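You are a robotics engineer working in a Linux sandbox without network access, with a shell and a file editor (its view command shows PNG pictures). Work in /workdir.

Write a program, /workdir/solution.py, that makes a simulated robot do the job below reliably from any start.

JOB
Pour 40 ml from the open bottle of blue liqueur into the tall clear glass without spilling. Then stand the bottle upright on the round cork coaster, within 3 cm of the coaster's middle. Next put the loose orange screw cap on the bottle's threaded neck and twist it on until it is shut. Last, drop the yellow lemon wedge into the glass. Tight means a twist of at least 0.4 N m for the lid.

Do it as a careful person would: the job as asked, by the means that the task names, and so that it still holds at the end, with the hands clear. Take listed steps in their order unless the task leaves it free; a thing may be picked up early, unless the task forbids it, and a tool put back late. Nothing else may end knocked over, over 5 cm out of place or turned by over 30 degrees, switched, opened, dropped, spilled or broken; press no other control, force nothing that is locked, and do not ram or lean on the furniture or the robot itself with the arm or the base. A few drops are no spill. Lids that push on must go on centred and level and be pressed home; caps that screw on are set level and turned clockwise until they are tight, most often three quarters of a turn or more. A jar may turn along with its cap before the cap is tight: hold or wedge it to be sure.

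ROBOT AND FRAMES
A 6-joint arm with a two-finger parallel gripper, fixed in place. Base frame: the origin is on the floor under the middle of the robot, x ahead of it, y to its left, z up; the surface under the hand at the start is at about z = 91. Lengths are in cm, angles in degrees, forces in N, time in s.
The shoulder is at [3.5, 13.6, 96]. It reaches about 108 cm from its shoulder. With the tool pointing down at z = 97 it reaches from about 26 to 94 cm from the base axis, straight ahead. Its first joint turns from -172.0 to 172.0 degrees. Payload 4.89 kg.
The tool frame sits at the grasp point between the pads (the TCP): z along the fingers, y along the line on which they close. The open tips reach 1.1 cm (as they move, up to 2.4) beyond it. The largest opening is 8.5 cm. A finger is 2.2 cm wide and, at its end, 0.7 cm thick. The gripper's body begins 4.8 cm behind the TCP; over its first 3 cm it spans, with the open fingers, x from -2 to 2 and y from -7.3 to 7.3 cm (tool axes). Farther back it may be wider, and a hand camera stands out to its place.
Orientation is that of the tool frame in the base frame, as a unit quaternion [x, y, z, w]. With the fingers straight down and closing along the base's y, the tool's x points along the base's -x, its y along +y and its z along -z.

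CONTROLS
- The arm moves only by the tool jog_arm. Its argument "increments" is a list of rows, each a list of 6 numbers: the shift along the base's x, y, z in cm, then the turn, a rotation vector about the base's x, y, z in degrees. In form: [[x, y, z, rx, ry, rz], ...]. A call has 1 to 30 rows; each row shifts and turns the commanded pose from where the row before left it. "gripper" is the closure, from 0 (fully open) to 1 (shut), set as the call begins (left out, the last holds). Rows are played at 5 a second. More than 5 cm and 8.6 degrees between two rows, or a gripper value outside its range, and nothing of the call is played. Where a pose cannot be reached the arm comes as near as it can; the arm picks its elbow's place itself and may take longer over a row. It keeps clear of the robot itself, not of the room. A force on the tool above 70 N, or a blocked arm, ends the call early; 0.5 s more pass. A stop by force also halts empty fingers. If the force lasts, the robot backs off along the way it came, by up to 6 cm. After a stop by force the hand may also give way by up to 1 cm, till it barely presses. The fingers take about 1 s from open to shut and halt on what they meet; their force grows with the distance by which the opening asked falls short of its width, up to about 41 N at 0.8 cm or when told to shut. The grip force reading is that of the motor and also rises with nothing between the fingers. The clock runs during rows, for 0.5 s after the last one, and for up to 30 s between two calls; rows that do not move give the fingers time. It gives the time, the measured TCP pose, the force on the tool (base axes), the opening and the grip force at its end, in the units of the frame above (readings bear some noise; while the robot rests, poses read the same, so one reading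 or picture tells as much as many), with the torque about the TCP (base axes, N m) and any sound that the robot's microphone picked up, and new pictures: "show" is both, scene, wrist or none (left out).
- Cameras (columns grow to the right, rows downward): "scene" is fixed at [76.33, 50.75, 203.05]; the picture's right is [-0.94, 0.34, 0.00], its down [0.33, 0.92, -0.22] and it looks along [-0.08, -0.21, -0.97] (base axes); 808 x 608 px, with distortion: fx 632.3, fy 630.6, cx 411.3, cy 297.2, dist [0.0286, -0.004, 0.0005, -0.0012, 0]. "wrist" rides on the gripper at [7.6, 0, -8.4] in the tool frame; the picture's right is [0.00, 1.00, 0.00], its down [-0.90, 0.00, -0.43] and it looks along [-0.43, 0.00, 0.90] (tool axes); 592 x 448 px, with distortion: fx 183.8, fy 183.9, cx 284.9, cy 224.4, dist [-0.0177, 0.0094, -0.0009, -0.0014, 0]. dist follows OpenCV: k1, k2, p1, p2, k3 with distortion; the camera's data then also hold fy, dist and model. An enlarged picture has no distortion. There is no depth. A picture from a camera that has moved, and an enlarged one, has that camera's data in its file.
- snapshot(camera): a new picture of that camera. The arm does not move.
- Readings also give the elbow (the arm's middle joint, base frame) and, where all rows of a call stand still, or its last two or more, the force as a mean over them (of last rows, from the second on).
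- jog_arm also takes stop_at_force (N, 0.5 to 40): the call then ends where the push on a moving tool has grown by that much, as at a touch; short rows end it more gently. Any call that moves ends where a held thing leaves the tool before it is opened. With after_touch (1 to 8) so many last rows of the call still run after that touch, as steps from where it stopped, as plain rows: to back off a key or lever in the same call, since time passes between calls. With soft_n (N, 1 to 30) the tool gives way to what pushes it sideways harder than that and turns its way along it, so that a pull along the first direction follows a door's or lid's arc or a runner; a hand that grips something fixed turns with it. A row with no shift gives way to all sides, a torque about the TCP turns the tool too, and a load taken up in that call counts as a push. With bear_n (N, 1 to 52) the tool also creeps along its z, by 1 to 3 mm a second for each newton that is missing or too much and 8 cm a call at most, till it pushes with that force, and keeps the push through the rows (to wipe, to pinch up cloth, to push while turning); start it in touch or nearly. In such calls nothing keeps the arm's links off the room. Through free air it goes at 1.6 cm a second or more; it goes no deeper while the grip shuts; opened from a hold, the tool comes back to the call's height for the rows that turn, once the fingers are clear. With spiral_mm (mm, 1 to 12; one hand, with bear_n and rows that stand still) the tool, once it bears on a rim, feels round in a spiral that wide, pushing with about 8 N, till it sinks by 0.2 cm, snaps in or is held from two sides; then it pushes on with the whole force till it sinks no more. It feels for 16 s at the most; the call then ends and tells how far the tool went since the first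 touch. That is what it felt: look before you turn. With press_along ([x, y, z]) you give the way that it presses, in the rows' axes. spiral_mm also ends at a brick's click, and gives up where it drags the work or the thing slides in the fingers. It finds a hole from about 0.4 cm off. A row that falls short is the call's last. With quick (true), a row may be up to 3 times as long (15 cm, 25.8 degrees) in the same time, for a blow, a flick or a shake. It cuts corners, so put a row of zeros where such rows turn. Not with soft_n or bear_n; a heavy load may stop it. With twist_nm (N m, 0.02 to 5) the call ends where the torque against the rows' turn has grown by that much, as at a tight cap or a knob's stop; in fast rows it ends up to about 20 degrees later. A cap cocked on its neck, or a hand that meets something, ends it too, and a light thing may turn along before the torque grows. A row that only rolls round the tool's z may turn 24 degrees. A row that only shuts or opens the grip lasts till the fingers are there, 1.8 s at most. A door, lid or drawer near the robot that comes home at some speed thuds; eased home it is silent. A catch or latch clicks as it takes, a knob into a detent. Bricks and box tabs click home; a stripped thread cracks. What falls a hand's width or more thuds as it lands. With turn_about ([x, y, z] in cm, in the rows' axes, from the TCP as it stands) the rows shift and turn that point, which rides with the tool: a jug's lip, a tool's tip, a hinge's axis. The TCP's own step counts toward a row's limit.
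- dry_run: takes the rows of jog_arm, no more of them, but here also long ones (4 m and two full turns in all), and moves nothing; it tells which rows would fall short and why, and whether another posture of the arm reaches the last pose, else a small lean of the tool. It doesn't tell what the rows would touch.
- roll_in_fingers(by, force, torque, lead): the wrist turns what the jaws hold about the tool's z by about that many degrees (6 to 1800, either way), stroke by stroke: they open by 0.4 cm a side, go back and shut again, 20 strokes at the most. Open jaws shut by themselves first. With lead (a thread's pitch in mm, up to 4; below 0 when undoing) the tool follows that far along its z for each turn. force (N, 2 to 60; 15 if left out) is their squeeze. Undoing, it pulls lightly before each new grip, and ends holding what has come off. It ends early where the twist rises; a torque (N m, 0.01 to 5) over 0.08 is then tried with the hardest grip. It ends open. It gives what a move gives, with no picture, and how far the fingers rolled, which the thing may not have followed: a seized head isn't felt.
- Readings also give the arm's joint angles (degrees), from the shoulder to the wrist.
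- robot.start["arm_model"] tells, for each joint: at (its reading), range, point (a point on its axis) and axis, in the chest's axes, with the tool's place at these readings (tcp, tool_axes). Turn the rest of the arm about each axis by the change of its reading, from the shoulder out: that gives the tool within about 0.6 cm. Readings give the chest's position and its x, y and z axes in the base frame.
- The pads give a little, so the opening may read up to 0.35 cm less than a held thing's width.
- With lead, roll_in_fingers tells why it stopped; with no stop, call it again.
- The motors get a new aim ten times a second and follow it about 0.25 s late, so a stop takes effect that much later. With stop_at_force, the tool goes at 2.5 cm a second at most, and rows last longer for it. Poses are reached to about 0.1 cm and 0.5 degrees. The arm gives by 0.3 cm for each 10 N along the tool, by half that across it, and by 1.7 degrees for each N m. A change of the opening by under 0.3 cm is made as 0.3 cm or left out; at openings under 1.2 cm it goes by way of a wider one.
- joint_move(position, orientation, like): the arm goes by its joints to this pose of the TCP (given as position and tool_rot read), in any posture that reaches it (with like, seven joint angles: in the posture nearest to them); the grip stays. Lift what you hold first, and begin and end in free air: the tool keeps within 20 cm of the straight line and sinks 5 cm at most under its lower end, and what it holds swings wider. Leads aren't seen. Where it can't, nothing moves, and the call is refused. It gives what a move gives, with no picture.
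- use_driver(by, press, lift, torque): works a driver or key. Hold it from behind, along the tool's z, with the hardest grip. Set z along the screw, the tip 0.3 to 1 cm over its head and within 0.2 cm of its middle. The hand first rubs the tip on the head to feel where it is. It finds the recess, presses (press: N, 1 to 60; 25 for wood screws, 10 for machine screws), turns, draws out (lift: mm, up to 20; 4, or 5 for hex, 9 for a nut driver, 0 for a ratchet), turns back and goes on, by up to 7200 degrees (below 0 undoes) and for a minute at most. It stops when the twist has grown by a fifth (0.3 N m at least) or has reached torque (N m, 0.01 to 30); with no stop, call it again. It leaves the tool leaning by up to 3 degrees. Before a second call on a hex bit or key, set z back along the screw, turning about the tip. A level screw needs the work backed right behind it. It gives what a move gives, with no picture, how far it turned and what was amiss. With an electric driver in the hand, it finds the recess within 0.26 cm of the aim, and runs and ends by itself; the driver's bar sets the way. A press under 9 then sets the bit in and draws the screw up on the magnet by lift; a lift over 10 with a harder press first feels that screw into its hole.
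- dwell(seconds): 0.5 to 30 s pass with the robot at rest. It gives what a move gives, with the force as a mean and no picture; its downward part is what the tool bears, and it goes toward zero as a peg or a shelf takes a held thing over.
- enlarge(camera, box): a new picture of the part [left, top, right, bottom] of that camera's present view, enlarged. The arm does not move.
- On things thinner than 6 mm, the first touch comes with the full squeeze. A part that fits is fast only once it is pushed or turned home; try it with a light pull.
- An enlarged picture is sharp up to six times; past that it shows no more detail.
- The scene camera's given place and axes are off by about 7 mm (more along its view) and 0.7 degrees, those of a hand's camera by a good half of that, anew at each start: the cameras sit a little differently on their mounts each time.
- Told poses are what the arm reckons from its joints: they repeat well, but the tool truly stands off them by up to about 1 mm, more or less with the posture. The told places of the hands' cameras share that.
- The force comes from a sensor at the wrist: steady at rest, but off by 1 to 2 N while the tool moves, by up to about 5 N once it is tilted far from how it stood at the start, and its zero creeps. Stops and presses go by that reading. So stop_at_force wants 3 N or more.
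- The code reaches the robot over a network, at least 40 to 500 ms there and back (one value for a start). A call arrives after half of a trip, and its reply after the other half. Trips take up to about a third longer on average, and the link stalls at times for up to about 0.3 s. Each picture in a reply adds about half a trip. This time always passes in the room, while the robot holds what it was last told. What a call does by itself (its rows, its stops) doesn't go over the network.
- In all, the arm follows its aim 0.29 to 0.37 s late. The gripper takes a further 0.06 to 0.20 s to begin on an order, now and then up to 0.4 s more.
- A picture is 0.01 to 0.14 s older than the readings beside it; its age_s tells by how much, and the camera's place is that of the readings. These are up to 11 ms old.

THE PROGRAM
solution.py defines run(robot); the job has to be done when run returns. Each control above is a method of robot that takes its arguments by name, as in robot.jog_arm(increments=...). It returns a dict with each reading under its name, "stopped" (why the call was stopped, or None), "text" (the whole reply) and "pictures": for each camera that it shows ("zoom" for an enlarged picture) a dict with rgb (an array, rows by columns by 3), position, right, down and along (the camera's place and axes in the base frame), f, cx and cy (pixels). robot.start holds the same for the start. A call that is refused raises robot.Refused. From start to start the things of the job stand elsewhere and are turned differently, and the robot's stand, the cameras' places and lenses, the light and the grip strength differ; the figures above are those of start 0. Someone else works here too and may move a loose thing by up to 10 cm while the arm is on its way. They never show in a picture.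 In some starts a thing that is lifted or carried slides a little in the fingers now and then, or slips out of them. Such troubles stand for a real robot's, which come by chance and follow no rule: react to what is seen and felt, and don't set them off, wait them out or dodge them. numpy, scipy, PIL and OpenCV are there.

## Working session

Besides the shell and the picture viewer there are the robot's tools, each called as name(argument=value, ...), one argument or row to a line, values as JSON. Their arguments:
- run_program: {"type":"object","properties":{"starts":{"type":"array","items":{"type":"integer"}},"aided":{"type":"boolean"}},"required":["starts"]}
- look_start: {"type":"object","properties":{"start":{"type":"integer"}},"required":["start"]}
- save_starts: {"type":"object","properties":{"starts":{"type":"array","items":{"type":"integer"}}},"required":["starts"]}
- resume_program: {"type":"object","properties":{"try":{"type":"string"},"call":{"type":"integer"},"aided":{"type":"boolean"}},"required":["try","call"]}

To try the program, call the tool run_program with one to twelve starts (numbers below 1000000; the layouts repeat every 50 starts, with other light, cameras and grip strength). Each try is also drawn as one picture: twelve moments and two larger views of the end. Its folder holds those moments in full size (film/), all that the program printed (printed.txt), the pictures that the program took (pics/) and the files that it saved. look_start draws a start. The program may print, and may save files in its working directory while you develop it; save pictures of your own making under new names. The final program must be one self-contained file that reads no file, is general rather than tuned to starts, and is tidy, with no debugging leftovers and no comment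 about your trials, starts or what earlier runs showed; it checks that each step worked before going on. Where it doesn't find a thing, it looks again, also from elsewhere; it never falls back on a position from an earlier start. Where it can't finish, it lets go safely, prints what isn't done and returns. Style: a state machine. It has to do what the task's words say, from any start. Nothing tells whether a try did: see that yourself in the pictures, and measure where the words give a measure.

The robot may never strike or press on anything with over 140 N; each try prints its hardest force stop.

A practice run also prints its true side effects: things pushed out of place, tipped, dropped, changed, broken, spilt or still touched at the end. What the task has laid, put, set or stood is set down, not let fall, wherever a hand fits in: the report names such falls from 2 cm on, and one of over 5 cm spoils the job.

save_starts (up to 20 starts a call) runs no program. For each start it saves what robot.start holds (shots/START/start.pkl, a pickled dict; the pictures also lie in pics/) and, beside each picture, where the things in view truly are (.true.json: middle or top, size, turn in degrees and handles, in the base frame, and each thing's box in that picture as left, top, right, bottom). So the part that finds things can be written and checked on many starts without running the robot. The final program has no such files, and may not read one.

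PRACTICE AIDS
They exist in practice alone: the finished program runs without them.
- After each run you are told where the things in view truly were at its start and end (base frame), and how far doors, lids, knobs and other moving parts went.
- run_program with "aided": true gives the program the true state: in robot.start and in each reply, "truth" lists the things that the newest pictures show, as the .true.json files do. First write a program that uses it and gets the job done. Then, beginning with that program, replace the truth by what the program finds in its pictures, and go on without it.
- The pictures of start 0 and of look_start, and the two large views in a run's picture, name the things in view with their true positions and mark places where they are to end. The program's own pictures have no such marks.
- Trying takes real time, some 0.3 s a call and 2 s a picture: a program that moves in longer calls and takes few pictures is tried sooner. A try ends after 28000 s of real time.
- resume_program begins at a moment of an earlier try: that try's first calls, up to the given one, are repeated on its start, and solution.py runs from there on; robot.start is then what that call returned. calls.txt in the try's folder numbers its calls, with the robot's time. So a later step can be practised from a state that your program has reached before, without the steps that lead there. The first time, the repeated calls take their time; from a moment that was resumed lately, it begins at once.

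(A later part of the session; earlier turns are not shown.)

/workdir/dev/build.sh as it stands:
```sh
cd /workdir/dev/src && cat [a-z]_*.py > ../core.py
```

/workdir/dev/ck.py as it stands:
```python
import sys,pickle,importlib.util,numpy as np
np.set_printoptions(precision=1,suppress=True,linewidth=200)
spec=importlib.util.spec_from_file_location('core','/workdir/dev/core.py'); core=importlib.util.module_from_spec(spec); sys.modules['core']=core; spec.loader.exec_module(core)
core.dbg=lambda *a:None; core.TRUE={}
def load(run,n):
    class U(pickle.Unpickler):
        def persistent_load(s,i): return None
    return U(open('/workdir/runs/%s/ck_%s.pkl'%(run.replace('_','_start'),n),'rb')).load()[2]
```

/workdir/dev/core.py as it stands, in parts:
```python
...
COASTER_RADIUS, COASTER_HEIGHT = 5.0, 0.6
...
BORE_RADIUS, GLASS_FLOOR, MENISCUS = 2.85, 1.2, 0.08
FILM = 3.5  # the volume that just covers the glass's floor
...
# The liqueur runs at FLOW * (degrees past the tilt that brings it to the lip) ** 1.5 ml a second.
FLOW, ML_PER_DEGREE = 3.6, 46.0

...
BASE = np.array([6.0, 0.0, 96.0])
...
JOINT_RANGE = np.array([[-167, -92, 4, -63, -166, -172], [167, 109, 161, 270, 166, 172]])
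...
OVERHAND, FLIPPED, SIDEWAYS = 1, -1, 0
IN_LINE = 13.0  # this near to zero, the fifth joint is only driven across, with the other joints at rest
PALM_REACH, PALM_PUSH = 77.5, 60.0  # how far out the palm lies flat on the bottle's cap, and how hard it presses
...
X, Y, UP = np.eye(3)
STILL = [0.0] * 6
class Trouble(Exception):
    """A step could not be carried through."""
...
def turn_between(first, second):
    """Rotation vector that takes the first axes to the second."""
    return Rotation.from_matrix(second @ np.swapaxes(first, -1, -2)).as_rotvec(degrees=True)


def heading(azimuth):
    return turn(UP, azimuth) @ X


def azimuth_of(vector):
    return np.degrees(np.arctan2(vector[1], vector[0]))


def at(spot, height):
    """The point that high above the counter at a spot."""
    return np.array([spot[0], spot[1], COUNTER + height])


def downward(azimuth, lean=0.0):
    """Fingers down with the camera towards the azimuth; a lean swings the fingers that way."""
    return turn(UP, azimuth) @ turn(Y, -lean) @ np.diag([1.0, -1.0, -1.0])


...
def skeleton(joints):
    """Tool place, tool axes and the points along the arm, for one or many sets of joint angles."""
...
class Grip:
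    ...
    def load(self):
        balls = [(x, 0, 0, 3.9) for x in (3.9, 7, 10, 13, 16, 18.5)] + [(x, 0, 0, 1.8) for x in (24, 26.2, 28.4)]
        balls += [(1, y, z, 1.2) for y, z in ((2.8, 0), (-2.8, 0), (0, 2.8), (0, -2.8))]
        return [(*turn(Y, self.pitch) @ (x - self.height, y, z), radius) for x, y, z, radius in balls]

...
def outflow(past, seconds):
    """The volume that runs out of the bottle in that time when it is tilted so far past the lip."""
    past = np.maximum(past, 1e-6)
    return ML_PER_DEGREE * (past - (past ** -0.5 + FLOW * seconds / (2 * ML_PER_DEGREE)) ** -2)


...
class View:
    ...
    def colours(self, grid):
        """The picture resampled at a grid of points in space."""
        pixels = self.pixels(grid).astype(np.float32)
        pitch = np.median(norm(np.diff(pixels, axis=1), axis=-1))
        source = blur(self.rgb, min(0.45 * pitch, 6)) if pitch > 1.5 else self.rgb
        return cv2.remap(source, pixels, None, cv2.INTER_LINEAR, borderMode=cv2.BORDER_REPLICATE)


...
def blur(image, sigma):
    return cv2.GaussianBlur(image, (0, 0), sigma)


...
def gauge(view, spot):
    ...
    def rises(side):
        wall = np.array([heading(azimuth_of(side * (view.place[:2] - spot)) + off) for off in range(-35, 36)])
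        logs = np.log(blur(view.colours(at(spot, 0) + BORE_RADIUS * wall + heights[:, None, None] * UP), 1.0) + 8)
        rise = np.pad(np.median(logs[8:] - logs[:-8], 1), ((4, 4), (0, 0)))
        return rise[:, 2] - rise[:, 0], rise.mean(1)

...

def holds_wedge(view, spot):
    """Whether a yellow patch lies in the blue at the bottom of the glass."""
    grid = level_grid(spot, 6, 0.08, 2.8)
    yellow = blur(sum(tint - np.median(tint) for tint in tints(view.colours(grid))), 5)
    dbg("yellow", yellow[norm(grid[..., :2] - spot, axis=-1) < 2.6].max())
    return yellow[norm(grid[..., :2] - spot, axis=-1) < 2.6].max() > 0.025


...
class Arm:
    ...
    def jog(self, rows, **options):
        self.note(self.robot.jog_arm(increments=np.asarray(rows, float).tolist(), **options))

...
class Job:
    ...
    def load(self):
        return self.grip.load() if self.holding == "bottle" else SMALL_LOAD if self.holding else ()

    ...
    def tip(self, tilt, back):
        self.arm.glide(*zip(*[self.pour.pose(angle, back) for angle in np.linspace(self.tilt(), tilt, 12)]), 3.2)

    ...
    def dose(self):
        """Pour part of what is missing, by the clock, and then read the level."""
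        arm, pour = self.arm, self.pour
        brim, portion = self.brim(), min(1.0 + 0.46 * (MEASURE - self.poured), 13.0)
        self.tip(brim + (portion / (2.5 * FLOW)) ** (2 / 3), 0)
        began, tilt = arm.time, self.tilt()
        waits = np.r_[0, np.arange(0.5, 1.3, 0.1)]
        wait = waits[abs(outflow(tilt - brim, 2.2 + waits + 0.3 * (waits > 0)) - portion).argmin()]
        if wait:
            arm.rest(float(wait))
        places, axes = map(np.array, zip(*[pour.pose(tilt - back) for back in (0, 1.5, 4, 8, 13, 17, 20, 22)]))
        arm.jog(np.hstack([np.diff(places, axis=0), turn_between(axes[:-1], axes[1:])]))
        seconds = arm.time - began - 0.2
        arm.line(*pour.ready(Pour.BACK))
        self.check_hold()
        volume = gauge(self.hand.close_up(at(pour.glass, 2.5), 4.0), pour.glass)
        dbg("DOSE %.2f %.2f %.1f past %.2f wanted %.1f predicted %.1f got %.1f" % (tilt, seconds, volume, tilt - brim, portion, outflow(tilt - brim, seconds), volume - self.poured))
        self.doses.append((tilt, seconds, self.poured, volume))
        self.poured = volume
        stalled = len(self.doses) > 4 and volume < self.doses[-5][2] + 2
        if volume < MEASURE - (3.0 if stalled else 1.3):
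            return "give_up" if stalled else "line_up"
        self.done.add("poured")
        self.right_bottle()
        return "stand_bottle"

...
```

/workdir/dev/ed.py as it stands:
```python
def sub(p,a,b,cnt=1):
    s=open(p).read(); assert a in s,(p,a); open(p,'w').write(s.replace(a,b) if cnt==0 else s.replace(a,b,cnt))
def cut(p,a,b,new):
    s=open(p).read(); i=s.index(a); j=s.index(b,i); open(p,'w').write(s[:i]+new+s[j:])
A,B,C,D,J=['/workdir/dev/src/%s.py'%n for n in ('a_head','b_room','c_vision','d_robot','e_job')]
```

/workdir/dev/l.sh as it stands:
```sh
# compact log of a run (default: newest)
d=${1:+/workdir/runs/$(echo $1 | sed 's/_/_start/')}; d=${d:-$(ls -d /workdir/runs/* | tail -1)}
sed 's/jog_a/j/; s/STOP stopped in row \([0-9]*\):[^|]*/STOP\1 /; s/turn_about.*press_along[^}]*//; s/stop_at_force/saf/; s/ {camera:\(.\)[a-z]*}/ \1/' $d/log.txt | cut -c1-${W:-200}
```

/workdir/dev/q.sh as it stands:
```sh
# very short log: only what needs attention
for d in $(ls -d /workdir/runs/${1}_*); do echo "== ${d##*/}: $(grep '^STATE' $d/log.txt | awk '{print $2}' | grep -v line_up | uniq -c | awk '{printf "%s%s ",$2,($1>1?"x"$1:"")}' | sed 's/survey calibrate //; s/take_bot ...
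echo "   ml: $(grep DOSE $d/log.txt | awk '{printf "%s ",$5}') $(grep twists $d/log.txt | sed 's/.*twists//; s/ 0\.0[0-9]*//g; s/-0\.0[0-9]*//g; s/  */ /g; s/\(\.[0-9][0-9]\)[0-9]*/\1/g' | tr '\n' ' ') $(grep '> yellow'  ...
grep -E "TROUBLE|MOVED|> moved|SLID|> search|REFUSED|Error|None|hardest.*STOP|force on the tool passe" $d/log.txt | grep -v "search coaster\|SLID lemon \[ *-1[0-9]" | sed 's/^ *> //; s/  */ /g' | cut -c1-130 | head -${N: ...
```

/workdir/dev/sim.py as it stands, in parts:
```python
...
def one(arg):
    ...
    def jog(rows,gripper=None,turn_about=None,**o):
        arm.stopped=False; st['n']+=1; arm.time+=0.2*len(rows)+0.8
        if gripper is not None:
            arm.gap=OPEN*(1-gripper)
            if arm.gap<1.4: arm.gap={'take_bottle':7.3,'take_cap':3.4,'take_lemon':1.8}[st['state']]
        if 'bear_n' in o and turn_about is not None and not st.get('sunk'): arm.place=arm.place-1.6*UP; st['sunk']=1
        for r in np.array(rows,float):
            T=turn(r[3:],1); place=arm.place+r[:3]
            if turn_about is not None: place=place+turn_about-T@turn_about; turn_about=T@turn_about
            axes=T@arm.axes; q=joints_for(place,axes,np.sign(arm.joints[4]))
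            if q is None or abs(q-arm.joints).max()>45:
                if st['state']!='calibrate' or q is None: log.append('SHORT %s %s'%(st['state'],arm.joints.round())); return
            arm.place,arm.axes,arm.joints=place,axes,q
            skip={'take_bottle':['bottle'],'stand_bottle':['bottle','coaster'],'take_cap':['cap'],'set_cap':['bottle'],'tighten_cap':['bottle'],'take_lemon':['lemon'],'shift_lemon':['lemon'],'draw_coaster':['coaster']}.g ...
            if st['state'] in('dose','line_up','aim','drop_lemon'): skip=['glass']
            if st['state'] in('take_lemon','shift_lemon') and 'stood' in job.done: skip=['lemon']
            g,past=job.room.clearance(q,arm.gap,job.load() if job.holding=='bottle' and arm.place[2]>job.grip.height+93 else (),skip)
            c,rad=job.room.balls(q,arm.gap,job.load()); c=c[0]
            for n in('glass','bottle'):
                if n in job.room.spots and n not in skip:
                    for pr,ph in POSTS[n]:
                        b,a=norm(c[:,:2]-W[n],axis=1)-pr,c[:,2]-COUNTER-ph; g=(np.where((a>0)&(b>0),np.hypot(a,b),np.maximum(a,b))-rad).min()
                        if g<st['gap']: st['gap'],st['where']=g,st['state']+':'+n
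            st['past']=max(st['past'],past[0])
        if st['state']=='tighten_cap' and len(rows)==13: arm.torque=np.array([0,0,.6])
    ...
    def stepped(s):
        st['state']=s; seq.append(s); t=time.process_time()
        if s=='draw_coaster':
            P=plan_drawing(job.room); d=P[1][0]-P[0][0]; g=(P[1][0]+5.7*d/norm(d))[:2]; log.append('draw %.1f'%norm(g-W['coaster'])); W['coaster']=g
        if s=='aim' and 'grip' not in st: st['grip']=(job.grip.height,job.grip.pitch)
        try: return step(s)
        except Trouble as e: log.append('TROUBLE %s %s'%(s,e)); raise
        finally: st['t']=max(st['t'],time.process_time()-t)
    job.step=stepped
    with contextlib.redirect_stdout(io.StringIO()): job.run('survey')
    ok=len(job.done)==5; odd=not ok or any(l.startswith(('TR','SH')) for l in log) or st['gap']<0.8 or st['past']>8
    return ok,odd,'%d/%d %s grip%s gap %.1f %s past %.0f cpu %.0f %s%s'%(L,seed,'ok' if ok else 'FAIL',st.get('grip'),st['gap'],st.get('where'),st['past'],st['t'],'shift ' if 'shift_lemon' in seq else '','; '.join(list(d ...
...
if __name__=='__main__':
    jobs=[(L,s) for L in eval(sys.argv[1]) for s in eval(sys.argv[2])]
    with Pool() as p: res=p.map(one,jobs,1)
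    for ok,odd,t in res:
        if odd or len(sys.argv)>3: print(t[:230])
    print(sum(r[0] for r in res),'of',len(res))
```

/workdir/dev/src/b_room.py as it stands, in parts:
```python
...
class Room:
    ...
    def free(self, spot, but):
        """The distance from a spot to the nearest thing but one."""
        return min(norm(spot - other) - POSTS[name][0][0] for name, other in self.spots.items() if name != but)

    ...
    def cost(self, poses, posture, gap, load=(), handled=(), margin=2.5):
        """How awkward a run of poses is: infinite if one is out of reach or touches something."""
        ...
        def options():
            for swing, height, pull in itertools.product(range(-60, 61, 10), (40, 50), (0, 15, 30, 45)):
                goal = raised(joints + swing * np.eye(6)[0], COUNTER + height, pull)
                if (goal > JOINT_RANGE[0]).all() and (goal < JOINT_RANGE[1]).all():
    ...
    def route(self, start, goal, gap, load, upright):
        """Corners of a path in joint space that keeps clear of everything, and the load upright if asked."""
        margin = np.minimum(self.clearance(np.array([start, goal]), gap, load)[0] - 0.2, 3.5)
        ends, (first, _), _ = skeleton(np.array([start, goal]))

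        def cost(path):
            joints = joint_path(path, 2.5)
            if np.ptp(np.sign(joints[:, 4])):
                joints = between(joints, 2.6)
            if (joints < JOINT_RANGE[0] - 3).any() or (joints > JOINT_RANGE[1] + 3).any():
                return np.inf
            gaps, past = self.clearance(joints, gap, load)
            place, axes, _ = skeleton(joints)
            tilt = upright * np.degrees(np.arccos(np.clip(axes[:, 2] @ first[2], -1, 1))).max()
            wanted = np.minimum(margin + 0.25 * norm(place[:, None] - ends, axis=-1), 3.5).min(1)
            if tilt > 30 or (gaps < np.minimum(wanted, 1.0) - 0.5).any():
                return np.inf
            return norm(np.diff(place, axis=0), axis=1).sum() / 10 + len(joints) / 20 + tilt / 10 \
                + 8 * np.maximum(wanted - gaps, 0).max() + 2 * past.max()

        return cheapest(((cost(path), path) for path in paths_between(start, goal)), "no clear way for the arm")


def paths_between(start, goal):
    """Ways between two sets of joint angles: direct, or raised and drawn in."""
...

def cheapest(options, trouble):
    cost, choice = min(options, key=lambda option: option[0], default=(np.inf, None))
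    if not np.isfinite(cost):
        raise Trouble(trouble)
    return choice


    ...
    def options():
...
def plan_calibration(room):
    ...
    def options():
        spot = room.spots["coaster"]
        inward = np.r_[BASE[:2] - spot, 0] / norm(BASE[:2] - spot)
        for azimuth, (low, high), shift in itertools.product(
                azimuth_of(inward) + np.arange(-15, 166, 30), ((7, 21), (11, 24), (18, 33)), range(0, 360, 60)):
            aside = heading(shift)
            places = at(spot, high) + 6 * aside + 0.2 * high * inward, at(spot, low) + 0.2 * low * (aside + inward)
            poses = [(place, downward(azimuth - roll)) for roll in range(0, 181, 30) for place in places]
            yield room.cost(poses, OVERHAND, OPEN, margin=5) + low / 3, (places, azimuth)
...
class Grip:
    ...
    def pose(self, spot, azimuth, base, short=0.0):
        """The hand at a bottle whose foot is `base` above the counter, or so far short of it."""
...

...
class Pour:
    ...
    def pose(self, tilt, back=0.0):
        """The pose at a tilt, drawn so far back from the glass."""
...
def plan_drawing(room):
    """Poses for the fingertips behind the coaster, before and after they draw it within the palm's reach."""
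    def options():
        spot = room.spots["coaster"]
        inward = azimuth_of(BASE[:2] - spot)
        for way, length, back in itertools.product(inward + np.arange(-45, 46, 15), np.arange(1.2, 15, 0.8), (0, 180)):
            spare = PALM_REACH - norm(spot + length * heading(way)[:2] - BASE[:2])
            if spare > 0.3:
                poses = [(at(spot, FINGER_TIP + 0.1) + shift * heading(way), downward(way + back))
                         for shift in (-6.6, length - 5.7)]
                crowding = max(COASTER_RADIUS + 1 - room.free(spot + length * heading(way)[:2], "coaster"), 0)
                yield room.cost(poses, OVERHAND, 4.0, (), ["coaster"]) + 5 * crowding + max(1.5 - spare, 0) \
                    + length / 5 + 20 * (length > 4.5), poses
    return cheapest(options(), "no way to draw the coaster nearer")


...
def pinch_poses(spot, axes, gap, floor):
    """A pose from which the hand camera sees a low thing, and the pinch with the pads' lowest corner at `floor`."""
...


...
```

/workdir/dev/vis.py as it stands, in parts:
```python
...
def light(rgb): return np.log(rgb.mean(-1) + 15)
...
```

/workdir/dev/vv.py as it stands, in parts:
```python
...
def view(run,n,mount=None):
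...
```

```bash
cd /workdir/dev; python - <<'E'
from ed import *
sub(B,'''        return cheapest(((cost(path), path) for path in paths_between(start, goal)), "no clear way for the arm")
''','''        least, path = min(((cost(path), path) for path in paths_between(start, goal)), key=lambda option: option[0])
        return path if np.isfinite(least) else explore(start, goal, lambda *leg: cost(leg) < 35)
''')
sub(B,'''def cheapest(options, trouble):''','''def explore(start, goal, free):
    """A way between two sets of joint angles, from random trees of `free` legs that grow from both ends."""
    chance, trees = np.random.default_rng(0), ([[start]], [[goal]])
    low, high = np.clip([np.minimum(start, goal) - 45, np.maximum(start, goal) + 45], *JOINT_RANGE)
    for side in (0, 1) * 2000:
        target = chance.uniform(low, high)
        branch = min(trees[side], key=lambda path: norm(path[-1] - target))
        node = branch[-1] + (target - branch[-1]) * min(chance.uniform(10, 60) / norm(target - branch[-1]), 1)
        wrist = (skeleton(node)[2][-1] - BASE) @ heading(node[0])
        if abs(node[4]) > IN_LINE and node[2] > 15 and wrist > 20 and free(branch[-1], node):
            other = min(trees[1 - side], key=lambda path: norm(path[-1] - node))
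            trees[side].append([*branch, node])
            if free(node, other[-1]):
                rest, path = [*branch, node, *other[::-1]][::-1 if side else 1], [start]
                while len(rest) > 1:
                    rest = rest[max((k for k in range(2, len(rest)) if free(rest[0], rest[k])), default=1):]
                    path.append(rest[0])
                return path
    raise Trouble("no clear way for the arm")


def cheapest(options, trouble):''')
sub(B,"((7, 21), (11, 24), (18, 33)), range(0, 360, 60)):","((7, 21), (11, 24), (18, 33), (31, 40)),\n                range(0, 360, 60)):")
cut(B,"        for way, length, back in itertools.product(inward","    return cheapest(options(), \"no way to draw",'''        for way, length, back, lean in itertools.product(
                inward + np.arange(-45, 46, 15), np.arange(1.2, 15, 0.8), (1, -1), (0, 20, 40)):
            spare = PALM_REACH - norm(spot + length * heading(way)[:2] - BASE[:2])
            if spare > 0.3:
                axes = downward(way + 90 + 90 * back, back * lean)
                poses = [pinch_poses(spot + shift * heading(way)[:2], axes, 4.0, 0.1)[1]
                         for shift in (-6.6, length - 5.7)]
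                crowding = max(COASTER_RADIUS + 1 - room.free(spot + length * heading(way)[:2], "coaster"), 0)
                yield room.cost(poses, OVERHAND, 4.0, (), ["coaster"]) + 5 * crowding + max(1.5 - spare, 0) \\
                    + length / 5 + lean / 10 + 20 * (length > 4.5), poses
''')
s=open('sim.py').read()
s=s.replace("""            P=plan_drawing(job.room); d=P[1][0]-P[0][0]; g=(P[1][0]+5.7*d/norm(d))[:2]; log""","""            try: P=plan_drawing(job.room)
            except Trouble: log.append('TROUBLE draw'); raise
            d=P[1][0]-P[0][0]; g=W['coaster']+(d*(1-0.9/norm(d)))[:2]; log.append('lean %.0f'%np.degrees(np.arccos(min(1,-P[0][1][2,2])))); log""")
s=s.replace("if g<st['gap']:","if g<st['gap'] and not(n=='bottle' and norm(place[:2]-W[n])<6 and st['state']=='take_lemon' and place[2]>120):")
s=s.replace("jobs=[(L,s) for L in eval(sys.argv[1]) for s in eval(sys.argv[2])]","jobs=[(L,s) for L in eval(sys.argv[1]) for s in eval(sys.argv[2])] if sys.argv[2]!='-' else eval(sys.argv[1])")
s=s.replace("st['gap']<0.8","st['gap']<0.3").replace("    for ok,odd,t in res:\n        if odd or len(sys.argv)>3: print(t[:230])","    for t in [t for ok,odd,t in sorted(res,key=lambda r:r[0]) if odd or len(sys.argv)>3][:25]: print(t[:200])")
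open('sim.py','w').write(s)
E
sh build.sh; export OMP_NUM_THREADS=1; time python sim.py "[(0,1),(4,2),(12,1),(17,2),(22,2),(26,2),(33,2),(45,2),(20,0),(22,0),(28,0),(17,0),(48,0)]" - v
```

```text
0/1 ok grip(12.0, 0) gap 0.5 draw_coaster:glass past 0 cpu 2 moved coaster [76.2 33.8]; lean 40; draw 2.8
4/2 ok grip(12.0, 0) gap 0.8 calibrate:bottle past 0 cpu 2 moved bottle [54.4 36.6]
12/1 ok grip(12.0, 0) gap 0.6 take_cap:bottle past 0 cpu 2 moved cap [60.5 12.7]
17/2 ok grip(12.0, 0) gap 0.5 draw_coaster:glass past 0 cpu 2 moved glass [77.2 41.3]; lean 20; draw 2.0
22/2 ok grip(12.0, 0) gap 0.6 draw_coaster:glass past 0 cpu 1 shift moved coaster [88.9 30.1]; lean 40; draw 13.2
26/2 ok grip(12.0, 0) gap 0.8 take_cap:bottle past 5 cpu 2 moved coaster [56.3 11.5]
33/2 ok grip(16.3, 22) gap 1.5 take_cap:bottle past 5 cpu 2 moved coaster [69.1 21.9]
45/2 ok grip(12.0, 0) gap 0.4 drop_lemon:bottle past 1 cpu 2 moved coaster [34.2 26.9]
20/0 ok grip(16.3, 12) gap 0.1 take_bottle:glass past 0 cpu 2 
22/0 ok grip(12.0, 0) gap 1.1 draw_coaster:glass past 0 cpu 2 shift lean 20; draw 4.4
28/0 ok grip(12.0, 0) gap 2.9 draw_coaster:glass past 2 cpu 2 lean 20; draw 4.4
17/0 ok grip(12.0, 0) gap 2.1 draw_coaster:bottle past 1 cpu 2 lean 20; draw 2.0
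48/0 ok grip(12.0, 0) gap 3.1 take_lemon:bottle past 0 cpu 2 lean 20; draw 2.8
13 of 13
real	0m50.731s
user	1m35.796s
sys	0m2.563s
```

```bash
cd /workdir/dev; python - <<'E'
from ed import *
sub(B,"""                poses = [pinch_poses(spot + shift * heading(way)[:2], axes, 4.0, 0.1)[1]
                         for shift in (-6.6, length - 5.7)]
""","""                touching = 5.7 - lean / 100  # how far behind its middle the fingers meet the coaster's edge
                poses = [pinch_poses(spot + (shift - touching) * heading(way)[:2], axes, 4.0, 0.1)[1]
                         for shift in (-0.9, length)]
""")
E
sh build.sh; cat > g4.py <<'E'
import glob,re,pickle
from vv import *
R=[]; heights=np.arange(0.2,5.6,0.02)
for f in sorted(glob.glob('../runs/04[2-6]_*/log.txt')+glob.glob('../runs/05[1-9]_*/log.txt')):
    run=f.split('/')[2]; D=[]
    for l in open(f):
        m=re.match(r'  #(\d+) enlar',l)
        if m: n=int(m.group(1))
        if '> DOSE' in l:
            t,s,v=map(float,l.split()[2:5]); V=view(run,n); spot=V.d['spots']['glass']; P=[]
            for side in(1,-1):
                wall=np.array([heading(azimuth_of(side*(V.place[:2]-spot))+off) for off in range(-60,61)])
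                P.append(np.log(blur(V.colours(at(spot,0)+BORE_RADIUS*wall+heights[:,None,None]*UP),1.0)+8))
            D.append((t,s,v,np.array(P,np.float16)))
    if len(D)>3: R.append((run,D))
pickle.dump(R,open('gauge.pkl','wb')); print(len(R))
E
python g4.py; cat > g5.py <<'E'
import pickle,numpy as np,cv2
from scipy.optimize import least_squares
from scipy.ndimage import maximum_filter1d,gaussian_filter1d as G
from core import outflow
R=pickle.load(open('gauge.pkl','rb')); H=np.arange(0.2,5.6,0.02); K=np.pi*2.85**2
def rises(L,arc,mean):
    L=L[:,60-arc:61+arc].astype(np.float32); d=L[8:]-L[:-8]
    if mean: d=np.sort(d,1); k=arc//3; r=d[:,k:-k].mean(1)
    else: r=np.median(d,1)
    r=np.pad(r,((4,4),(0,0))); return r[:,2]-r[:,0],r.mean(1)
def cen(p,i,w=6):
    s=slice(max(i-w,0),i+w+1); q=np.maximum(p[s]-0.5*p[s].max(),0)+1e-9; return q@H[s]/q.sum()
def est(P,arc=35,mean=0,c=0,farw=0,lightw=0):
    (b,l),(fb,_)=rises(P[0],arc,mean),rises(P[1],arc,mean)
    floor=np.clip(b,0,.12)*(abs(H-1.2)<.6); far=maximum_filter1d(np.clip(-fb,0,.2),9); surf=far+np.clip(-l,0,.2)
    sc=(floor[:,None]+surf)*(H>H[:,None]+.1); lo,hi=np.unravel_index(sc.argmax(),sc.shape)
    if far[hi]<0.03: return None
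    if not c: return H[lo],H[hi],0
    return cen(b+lightw*l,lo),(1-farw)*cen(-l,hi)+farw*cen(-fb,hi,9),cen(-fb,hi,9)-cen(-l,hi)
def score(pool=0,**k):
    res=[];shift=[];dd=[]
    for run,D in R:
        E=[est(d[3],**k) for d in D]; lows=[]; V=[]
        for e,d in zip(E,D):
            if e is None: V.append(d[2]); continue
            if e[1]-e[0]>0.4: lows.append(e[0]); dd.append(e[2])
            lo=e[0] if not lows else (1-pool)*e[0]+pool*np.mean(lows); V.append(max(K*(e[1]-lo-.08),3.5))
        V=np.array(V); v0=np.r_[0,V[:-1]]; t,s=np.array([d[:2] for d in D]).T; ok=v0>8; shift.append(V[-1]-D[-1][2])
        if ok.sum()<3: continue
        f=lambda b:((outflow(t-b-v0/46,s)*1.07-(V-v0))/(1+.05*abs(V-v0)))[ok]
        res+=list(least_squares(f,[t[-1]-1.4],loss='soft_l1').fun)
    res=np.array(res); print(pool,k,'rms %.2f mad %.2f shift %.1f+-%.1f far-near %.2f+-%.2f'%(res.std(),np.median(abs(res)),np.mean(shift),np.std(shift),np.mean(dd),np.std(dd)))
if __name__=='__main__':
  for k in({},dict(pool=1),dict(c=1),dict(c=1,pool=1),dict(c=1,mean=1),dict(c=1,mean=1,arc=45),dict(c=1,mean=1,farw=.5),dict(c=1,mean=1,farw=1),dict(c=1,mean=1,farw=.5,pool=.5),dict(c=1,mean=1,farw=.5,pool=1),dict(c=1,mean=1,farw=.5,lightw=.5),dict(c=1,mean=1,arc=45,farw=.5,pool=.5)): score(**k)
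E
python g5.py
```

```text
32
0 {} rms 2.66 mad 1.42 shift 0.2+-1.1 far-near 0.00+-0.00
1 {} rms 2.46 mad 1.11 shift 0.1+-1.1 far-near 0.00+-0.00
0 {'c': 1} rms 2.49 mad 1.01 shift 0.2+-1.1 far-near -0.00+-0.05
1 {'c': 1} rms 2.44 mad 1.14 shift -0.0+-1.2 far-near -0.00+-0.05
0 {'c': 1, 'mean': 1} rms 2.04 mad 1.06 shift -0.3+-1.2 far-near 0.01+-0.04
0 {'c': 1, 'mean': 1, 'arc': 45} rms 2.07 mad 1.26 shift -0.4+-0.8 far-near 0.02+-0.04
0 {'c': 1, 'mean': 1, 'farw': 0.5} rms 1.97 mad 1.02 shift -0.1+-1.2 far-near 0.01+-0.04
0 {'c': 1, 'mean': 1, 'farw': 1} rms 1.91 mad 1.08 shift 0.2+-1.4 far-near 0.01+-0.04
0.5 {'c': 1, 'mean': 1, 'farw': 0.5} rms 1.94 mad 1.09 shift -0.2+-1.2 far-near 0.01+-0.04
1 {'c': 1, 'mean': 1, 'farw': 0.5} rms 1.93 mad 1.15 shift -0.2+-1.3 far-near 0.01+-0.04
0 {'c': 1, 'mean': 1, 'farw': 0.5, 'lightw': 0.5} rms 2.01 mad 1.05 shift 0.1+-1.3 far-near 0.01+-0.04
0.5 {'c': 1, 'mean': 1, 'arc': 45, 'farw': 0.5} rms 1.93 mad 1.10 shift -0.2+-1.1 far-near 0.02+-0.04
```

```bash
cd /workdir/dev; python - <<'E'
from ed import *
cut(C,"        rise = np.pad(np.median(logs","\n\ndef holds_wedge",'''        rise = np.pad(np.sort(logs[8:] - logs[:-8], 1)[:, 11:-11].mean(1), ((4, 4), (0, 0)))
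        return rise[:, 2] - rise[:, 0], rise.mean(1)

    def edge(profile, near, reach):
        inside = abs(heights - heights[near]) < reach
        return np.average(heights[inside], weights=np.maximum(profile[inside] - profile[inside].max() / 2, 1e-9))

    (blue, light), (far_blue, _) = rises(1), rises(-1)
    floor = np.clip(blue, 0, 0.12) * (abs(heights - GLASS_FLOOR) < 0.6)
    far = maximum_filter1d(np.clip(-far_blue, 0, 0.2), 9)
    scores = (floor[:, None] + far + np.clip(-light, 0, 0.2)) * (heights > heights[:, None] + 0.1)
    low, high = np.unravel_index(scores.argmax(), scores.shape)
    dbg("gauge %.2f %.2f floor %.3f far %.3f light %.3f" % (heights[low], heights[high], floor[low], far[high], light[high]))
    if far[high] < 0.03:
        return FILM if floor.max() > 0.04 else 0.0
    depth = (edge(-light, high, 0.13) + edge(-far_blue, high, 0.19)) / 2 - edge(blue, low, 0.13)
    return max(np.pi * BORE_RADIUS ** 2 * (depth - MENISCUS), FILM)
''')
cut(J,"        self.tip(brim + (portion","        seconds = arm.time",'''        self.tip(brim + (portion / (2.5 * FLOW)) ** (2 / 3), 0)
        began, tilt = arm.time, self.tilt()
        waits = abs(outflow(tilt - brim, 2.3 + 0.2 * np.arange(9)) - portion).argmin()
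        places, axes = map(np.array, zip(*[pour.pose(tilt - back) for back in (0, 1.5, 4, 8, 13, 17, 20, 22)]))
        arm.jog([*[STILL] * waits, *np.hstack([np.diff(places, axis=0), turn_between(axes[:-1], axes[1:])])])
''')
sub(A,"FLOW, ML_PER_DEGREE = 3.6, 46.0","FLOW, ML_PER_DEGREE = 3.8, 46.0")
E
sh build.sh
```

```text
(no output)
```

run_program(
  starts=[120,122,125,126,127,129,130,132],
  aided=true,
)

```text
start 120: the program ran to its end; ended at 275 s after 117 calls; force stops 0; side effects: none; picture: runs/054_start120/film.png
truly, at the start (base frame, cm): blue curacao bottle middle [82.7, 46.6, 105.9], turned 129.0 degrees; tall glass middle [72.4, 43.0, 98.5], turned 146.0 degrees; coaster middle [76.9, 19.7, 91.3], turned -43.0 degrees; lemon wedge middle [84.7, -5.4, 91.9], turned 102.0 degrees
truly, at the end (base frame, cm): blue curacao bottle middle [77.7, 19.6, 106.5], turned 74.0 degrees; tall glass middle [72.4, 43.0, 98.5], turned 146.0 degrees; coaster middle [76.9, 19.6, 91.3], turned -46.0 degrees; lemon wedge middle [71.7, 43.8, 93.3], turned 141.0 degrees; lid middle [77.7, 19.6, 120.5], turned -16.0 degrees
truly, parts that move: top bar sink unit drawer slides from 0 (shut) to 475 (open) mm: 0 at the start, 0 to 0 on the way, 0 at the end
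Done, with 42 ml in the glass.

start 122: the program ran to its end; ended at 632 s after 328 calls; force stops 0; side effects: spare blue tipped; coaster was pushed out of place; picture: runs/054_start122/film.png
truly, at the start (base frame, cm): blue curacao bottle middle [43.3, 32.7, 105.9], turned 64.0 degrees; tall glass middle [97.6, 37.7, 98.5], turned 128.0 degrees; coaster middle [81.9, 28.9, 91.3], turned -173.0 degrees; lemon wedge middle [96.9, 23.4, 91.9], turned 151.0 degrees
truly, at the end (base frame, cm): blue curacao bottle middle [91.4, 25.8, 94.6], turned -101.0 degrees; tall glass middle [97.8, 37.9, 98.5], turned 127.0 degrees; coaster middle [72.5, 32.2, 91.3], turned 161.0 degrees
truly, parts that move: top bar sink unit drawer slides from 0 (shut) to 475 (open) mm: 0 at the start, 0 to 0 on the way, 0 at the end; second bar sink unit drawer slides from 0 (shut) to 475 (open) mm: 0 at the start, 0 to 0 on the way, 0 at the end
take_lemon: the fingers came down on something
take_lemon: the fingers came down on something
take_lemon: the fingers came down on something
take_lemon: the fingers came down on something
take_lemon: the fingers came down on something
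take_lemon: the arm was held up
take_lemon: the fingers came down on something
take_lemon: the lemon is nowhere to be seen
Not done: drop the lemon wedge into the glass

start 125: the program ran to its end; ended at 377 s after 158 calls; force stops 0; side effects: none; picture: runs/054_start125/film.png
truly, at the start (base frame, cm): blue curacao bottle middle [50.7, 46.3, 105.9], turned 134.0 degrees; tall glass middle [89.4, 8.6, 98.5], turned -27.0 degrees; coaster middle [43.4, 25.3, 91.3], turned 53.0 degrees; lemon wedge middle [84.7, -22.1, 91.9], turned 141.0 degrees
truly, at the end (base frame, cm): blue curacao bottle middle [43.6, 25.0, 106.5], turned 161.0 degrees; tall glass middle [89.4, 8.6, 98.5], turned -27.0 degrees; coaster middle [43.4, 25.4, 91.3], turned 49.0 degrees; lemon wedge middle [88.6, 8.6, 93.2], turned -23.0 degrees; lid middle [43.6, 25.0, 120.5], turned 77.0 degrees; lime wedge middle [93.3, -0.2, 91.9], turned -135.0 degrees
truly, parts that move: top bar sink unit drawer slides from 0 (shut) to 475 (open) mm: 0 at the start, 0 to 0 on the way, 0 at the end; second bar sink unit drawer slides from 0 (shut) to 475 (open) mm: 0 at the start, 0 to 0 on the way, 0 at the end
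drop_lemon: the arm was held up
Done, with 40 ml in the glass.

start 126: the program ran to its end; ended at 317 s after 127 calls; force stops 0; side effects: none; picture: runs/054_start126/film.png
truly, at the start (base frame, cm): blue curacao bottle middle [61.5, 63.4, 105.9], turned -68.0 degrees; tall glass middle [83.1, 46.3, 98.5], turned -69.0 degrees; coaster middle [54.4, 20.9, 91.3], turned -32.0 degrees; lemon wedge middle [85.6, -6.0, 91.9], turned -68.0 degrees
truly, at the end (base frame, cm): blue curacao bottle middle [53.4, 20.8, 106.5], turned -136.0 degrees; tall glass middle [83.1, 46.3, 98.5], turned -69.0 degrees; coaster middle [54.4, 20.9, 91.3], turned -35.0 degrees; lemon wedge middle [82.4, 46.1, 93.3], turned 16.0 degrees; lid middle [53.4, 20.8, 120.5], turned -42.0 degrees
truly, parts that move: top bar sink unit drawer slides from 0 (shut) to 475 (open) mm: 0 at the start, 0 to 0 on the way, 0 at the end; second bar sink unit drawer slides from 0 (shut) to 475 (open) mm: 0 at the start, 0 to 0 on the way, 0 at the end
Done, with 41 ml in the glass.

start 127: the program ran to its end; ended at 283 s after 138 calls; force stops 0; side effects: none; picture: runs/054_start127/film.png
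truly, at the start (base frame, cm): blue curacao bottle middle [72.9, 35.2, 105.9], turned -135.0 degrees; tall glass middle [100.1, 13.9, 98.5], turned 32.0 degrees; coaster middle [59.6, 40.5, 91.3], turned -41.0 degrees; lemon wedge middle [79.2, 2.4, 91.9], turned 136.0 degrees
truly, at the end (base frame, cm): blue curacao bottle middle [59.2, 40.1, 106.5], turned -176.0 degrees; tall glass middle [100.1, 13.9, 98.5], turned 32.0 degrees; coaster middle [59.6, 40.5, 91.3], turned -48.0 degrees; lime wedge middle [100.4, -0.2, 91.9], turned -135.0 degrees
truly, parts that move: top bar sink unit drawer slides from 0 (shut) to 475 (open) mm: 0 at the start, 0 to 0 on the way, 0 at the end; second bar sink unit drawer slides from 0 (shut) to 475 (open) mm: 0 at the start, 0 to 0 on the way, 0 at the end
Done, with 40 ml in the glass.

start 129: the program ran to its end; ended at 134 s after 70 calls; force stops 0; side effects: none; picture: runs/054_start129/film.png
truly, at the start (base frame, cm): blue curacao bottle middle [42.1, 44.1, 105.9], turned 118.0 degrees; tall glass middle [94.6, 32.0, 98.5], turned -122.0 degrees; coaster middle [68.2, 4.5, 91.3], turned 121.0 degrees; lemon wedge middle [89.0, 19.5, 91.9], turned -74.0 degrees
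truly, at the end (base frame, cm): blue curacao bottle middle [42.2, 44.0, 105.9], turned 118.0 degrees; tall glass middle [94.6, 32.0, 98.5], turned -122.0 degrees; coaster middle [68.2, 4.5, 91.3], turned 121.0 degrees; lemon wedge middle [89.0, 19.5, 91.9], turned -74.0 degrees; lid middle [64.3, 14.9, 92.2], turned -135.0 degrees
truly, parts that move: top bar sink unit drawer slides from 0 (shut) to 475 (open) mm: 0 at the start, 0 to 0 on the way, 0 at the end; second bar sink unit drawer slides from 0 (shut) to 475 (open) mm: 0 at the start, 0 to 0 on the way, 0 at the end
Not done: pour the measure; stand the bottle on the coaster; put the cap on; twist the cap tight; drop the lemon wedge into the glass

start 130: the program ran to its end; ended at 215 s after 92 calls; force stops 0; side effects: none; picture: runs/054_start130/film.png
truly, at the start (base frame, cm): blue curacao bottle middle [70.3, 53.9, 105.9], turned 128.0 degrees; tall glass middle [74.9, 23.8, 98.5], turned -165.0 degrees; coaster middle [60.6, 32.6, 91.3], turned -19.0 degrees; lemon wedge middle [85.1, 23.4, 91.9], turned -118.0 degrees
truly, at the end (base frame, cm): blue curacao bottle middle [60.4, 32.6, 106.5], turned 100.0 degrees; tall glass middle [74.9, 23.8, 98.5], turned -165.0 degrees; coaster middle [60.6, 32.6, 91.3], turned -22.0 degrees; lemon wedge middle [74.7, 23.6, 93.4], turned 71.0 degrees; lid middle [60.4, 32.6, 120.5], turned 88.0 degrees; lime wedge middle [90.6, 12.6, 91.9], turned -135.0 degrees
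truly, parts that move: top bar sink unit drawer slides from 0 (shut) to 475 (open) mm: 0 at the start, 0 to 0 on the way, 0 at the end; second bar sink unit drawer slides from 0 (shut) to 475 (open) mm: 0 at the start, 0 to 0 on the way, 0 at the end
Done, with 40 ml in the glass.

start 132: the program ran to its end; ended at 300 s after 132 calls; force stops 0; side effects: none; picture: runs/054_start132/film.png
truly, at the start (base frame, cm): blue curacao bottle middle [54.5, 72.1, 105.9], turned 88.0 degrees; tall glass middle [76.4, 41.4, 98.5], turned -144.0 degrees; coaster middle [53.7, 42.4, 91.3], turned 125.0 degrees; lemon wedge middle [79.5, 33.6, 91.9], turned -89.0 degrees
truly, at the end (base frame, cm): blue curacao bottle middle [53.5, 42.6, 106.5], turned 28.0 degrees; tall glass middle [76.4, 41.4, 98.5], turned -144.0 degrees; coaster middle [53.7, 42.5, 91.3], turned 119.0 degrees; lemon wedge middle [75.4, 41.4, 93.3], turned 167.0 degrees; lid middle [53.5, 42.6, 120.5], turned 73.0 degrees
truly, parts that move: top bar sink unit drawer slides from 0 (shut) to 475 (open) mm: 0 at the start, 0 to 0 on the way, 0 at the end; second bar sink unit drawer slides from 0 (shut) to 475 (open) mm: 0 at the start, 0 to 0 on the way, 0 at the end
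Done, with 41 ml in the glass.
```

```bash
cd /workdir; N=7 sh dev/q.sh 054 | cut -c1-330; W=200 sh dev/l.sh 054_129 | head -24 | cut -c1-170
```

```text
== 054_start120: pourx4 CAP LEMON 
   ml: 3.5 3.5 32.5 41.9   [0. 0.44 0.48] proud -0.21  yellow 0.154 
SLID bottle [-1.26 0.12 1.32] tilt 0 call 58
== 054_start122: draw_coasterx2 pourx6 CAP take_lemonx2 recover take_lemon recover take_lemonx3 recover take_lemon recover take_lemon recover take_lemonx2 recover take_lemon recover take_lemon recover give_up 
   ml: 0.0 10.9 21.8 31.1 34.9 38.7   [ 0. 0. 0.21 0.34 0.4 0.45 0.41 0.43] proud   
MOVED coaster [81.9 28.9 91.3] [78.7 33.8 91.3] tilt 0 hand [87.55, 30.96, 95.17]
MOVED coaster [78.7 33.8 91.3] [77. 34.3 91.3] tilt 0 hand [82.53, 29.12, 93.68]
MOVED coaster [77. 34.3 91.3] [74.6 33.1 91.3] tilt 0 hand [79.09, 35.11, 93.73]
SLID bottle [ 2.4 -0.02 -0.05] tilt 1 call 43
SLID bottle [ 2.14 -0. -0.27] tilt 61 call 58
SLID bottle [ 1.63 0.07 -0.25] tilt 84 call 72
MOVED bottle [ 73.7 32. 106.5] [94.2 30.8 94.7] tilt 90 hand [80.67, 26.55, 123.57]
== 054_start125: pourx6 stand_bottle take_cap set_cap take_cap set_cap tighten_cap LEMON recover take_lemon drop_lemon 
   ml: 5.6 16.4 27.1 31.2 37.2 40.2   [0. 0.42 0.48 0.48] proud -0.10  yellow 0.157 
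SLID bottle [ 2.37 0.01 -0.16] tilt 1 call 27
SLID bottle [ 2.06 -0.04 -0.6 ] tilt 0 call 72
SLID cap [0.04 0. 1.27] tilt 0 call 86
SLID cap [ 0.09 -0.04 0.92] tilt 0 call 87
SLID cap [-0.13 -0.14 1.12] tilt 0 call 92
SLID cap [0.02 0.01 1.39] tilt 0 call 105
TROUBLE the arm was held up
== 054_start126: pourx6 CAP LEMON 
   ml: 19.4 29.8 33.3 34.0 37.8 41.0   [0. 0.5 0.44] proud -0.13  yellow 0.138 
search cap
found cap [63.76 14.15] None
SLID bottle [ 2.56 -0.05 0.04] tilt 0 call 28
SLID bottle [ 1.74 -0.02 0.01] tilt 65 call 31
SLID bottle [1.15 0.02 0.02] tilt 65 call 39
SLID bottle [ 0.41 -0.01 -0.07] tilt 64 call 42
SLID bottle [ 0.33 -0.05 -0.67] tilt 0 call 73
== 054_start127: pourx8 CAP LEMON 
   ml: 0.0 0.0 10.2 16.0 25.4 33.0 37.2 40.0   [0. 0.46 0.4 0.52 0.55] proud -0.14  yellow 0.089 
SLID bottle [2.43 0.06 0.03] tilt 1 call 27
SLID bottle [ 1.98 -0. -0.05] tilt 63 call 36
SLID bottle [ 1.27 0.02 -0.16] tilt 63 call 40
SLID bottle [ 0.89 -0.01 -0.21] tilt 63 call 60
SLID bottle [ 0.28 0.04 -0.2 ] tilt 63 call 72
SLID bottle [-0.22 0.1 -0.24] tilt 86 call 74
SLID bottle [-0.6 0. -0.35] tilt 65 call 75
== 054_start129: pourx6 give_up 
   ml: 18.3 16.6 22.5 3.5 5.0 14.9   
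== 054_start130: pour CAP LEMON 
   ml: 39.8   [0. 0.47 0.59] proud -0.10  yellow 0.176 
SLID lemon [14.32 0.02 6.48] tilt 155 call 89
== 054_start132: pourx7 CAP LEMON 
   ml: 3.5 11.5 24.3 31.9 35.4 37.3 41.2   [0. 0.45 0.43 0.47 0.52] proud -0.12  yellow 0.156 
STATE survey call 0
STATE calibrate call 0
  #1 j16 t6.1 p[69.22,6.09,111.97] F[-0.4,0.8,0.1] T[-0.12,-0.05,0.0] g8.53  |cap 64.3,14.9,92.2 y-135 t0 |lime 93.6,-0.5,91.9 y-135 t0
  #2 enlar w 
  #3 j8 t8.5 p[67.4,6.43,98.05] F[0.2,-0.3,0.1] T[0.04,0.01,0.0] g8.53 
  #4 enlar w 
  #5 j9 t11.0 p[67.45,6.41,98.05] F[0.0,0.0,-0.3] T[0.0,0.0,0.01] g8.53 
  #6 j4 t12.5 p[67.44,6.44,97.95] F[0.3,0.2,-0.3] T[-0.02,0.03,0.0] g8.53 
  #7 enlar w 
  #8 j8 t14.8 p[69.19,6.1,112.06] F[-0.4,0.2,-1.2] T[-0.04,-0.07,-0.02] g8.53 
  #9 enlar w 
   > mount [ 0.25 -0.28 -0.59 -0.46  0.2   0.01] [68.13  4.61] 0.018351214273112593 [68.2, 4.5, 91.3]
   > search coaster
  #10 j9 t17.6 p[54.97,-0.67,130.96] F[0.5,0.1,-0.5] T[0.0,0.07,-0.01] g8.53 
  #11 enlar s 
   > found coaster [67.32  6.54] [68.2, 4.5, 91.3]
STATE take_bottle call 11
  #12 j3 {gripper:0.0} t20.1 p[54.96,-0.65,130.95] F[0.68,0.44,-0.63] T[-0.06,0.1,-0.01] g8.53 
  #13 j17 t24.6 p[36.73,45.32,138.69] F[1.5,4.7,0.1] T[-0.15,-0.02,0.52] g8.53 
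  #14 joint t26.0 p[42.47,47.31,147.03] F[1.8,6.0,0.4] T[0.06,-0.1,0.42] g8.53 
  #15 j21 t30.9 p[35.07,41.64,120.01] F[2.7,1.9,0.7] T[-0.02,0.05,-0.07] g8.53 
  #16 snaps s 
  #17 enlar w 
   > collar [42.07 44.  ] [42.1, 44.1, 105.9]
```

```bash
cd /workdir/dev; grep -h "DOSE\|gauge\|weight" ../runs/054_start129/log.txt ../runs/054_start130/log.txt ../runs/054_start120/log.txt | cut -c1-100; python vv.py 4 300 054_129:$(grep -B1 '> gauge' ../runs/054_start129/log.txt | grep -o '#[0-9]*' | tr -d '#' | paste -sd,) 054_120:$(grep -B1 '> gauge' ../runs/054_start120/log.txt | grep -o '#[0-9]*' | tr -d '#' | head -2| paste -sd,)
```

```text
   > weight 9.96
   > gauge 0.76 1.54 floor 0.004 far 0.062 light -0.015
   > DOSE 84.84 3.10 18.3 past 1.13 wanted 13.0 predicted 11.8 got 18.3
   > gauge 0.86 1.56 floor 0.002 far 0.059 light -0.013
   > DOSE 84.71 2.90 16.6 past 1.03 wanted 11.0 predicted 9.7 got -1.6
   > gauge 0.66 1.58 floor 0.003 far 0.098 light -0.012
   > DOSE 85.53 2.30 22.5 past 1.24 wanted 11.8 predicted 10.4 got 5.9
   > gauge 1.80 1.94 floor 0.030 far 0.056 light -0.097
   > DOSE 85.19 3.50 3.5 past 0.63 wanted 9.0 predicted 5.7 got -19.0
   > gauge 1.74 2.06 floor 0.063 far 0.133 light -0.132
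   > DOSE 85.58 3.30 5.0 past 1.10 wanted 13.0 predicted 11.9 got 1.5
   > gauge 1.74 2.40 floor 0.065 far 0.138 light -0.142
   > DOSE 86.45 3.30 14.9 past 1.10 wanted 13.0 predicted 11.8 got 9.9
   > weight 9.7
   > gauge 1.20 2.82 floor 0.088 far 0.200 light -0.155
   > DOSE 85.50 2.30 39.8 past 1.38 wanted 13.0 predicted 12.1 got 39.8
   > weight 10.5
   > gauge 1.04 1.16 floor 0.095 far 0.002 light -0.095
   > DOSE 84.54 2.40 3.5 past 1.70 wanted 13.0 predicted 16.8 got 3.5
   > gauge 0.82 0.92 floor 0.038 far 0.155 light -0.172
   > DOSE 85.08 3.70 3.5 past 1.04 wanted 13.0 predicted 12.1 got 0.0
   > gauge 0.62 1.92 floor 0.066 far 0.152 light -0.154
   > DOSE 86.18 3.40 32.5 past 1.12 wanted 13.0 predicted 12.5 got 29.0
   > gauge 0.62 2.26 floor 0.056 far 0.153 light -0.158
   > DOSE 86.04 2.50 41.9 past 0.75 wanted 4.4 predicted 5.5 got 9.4
```

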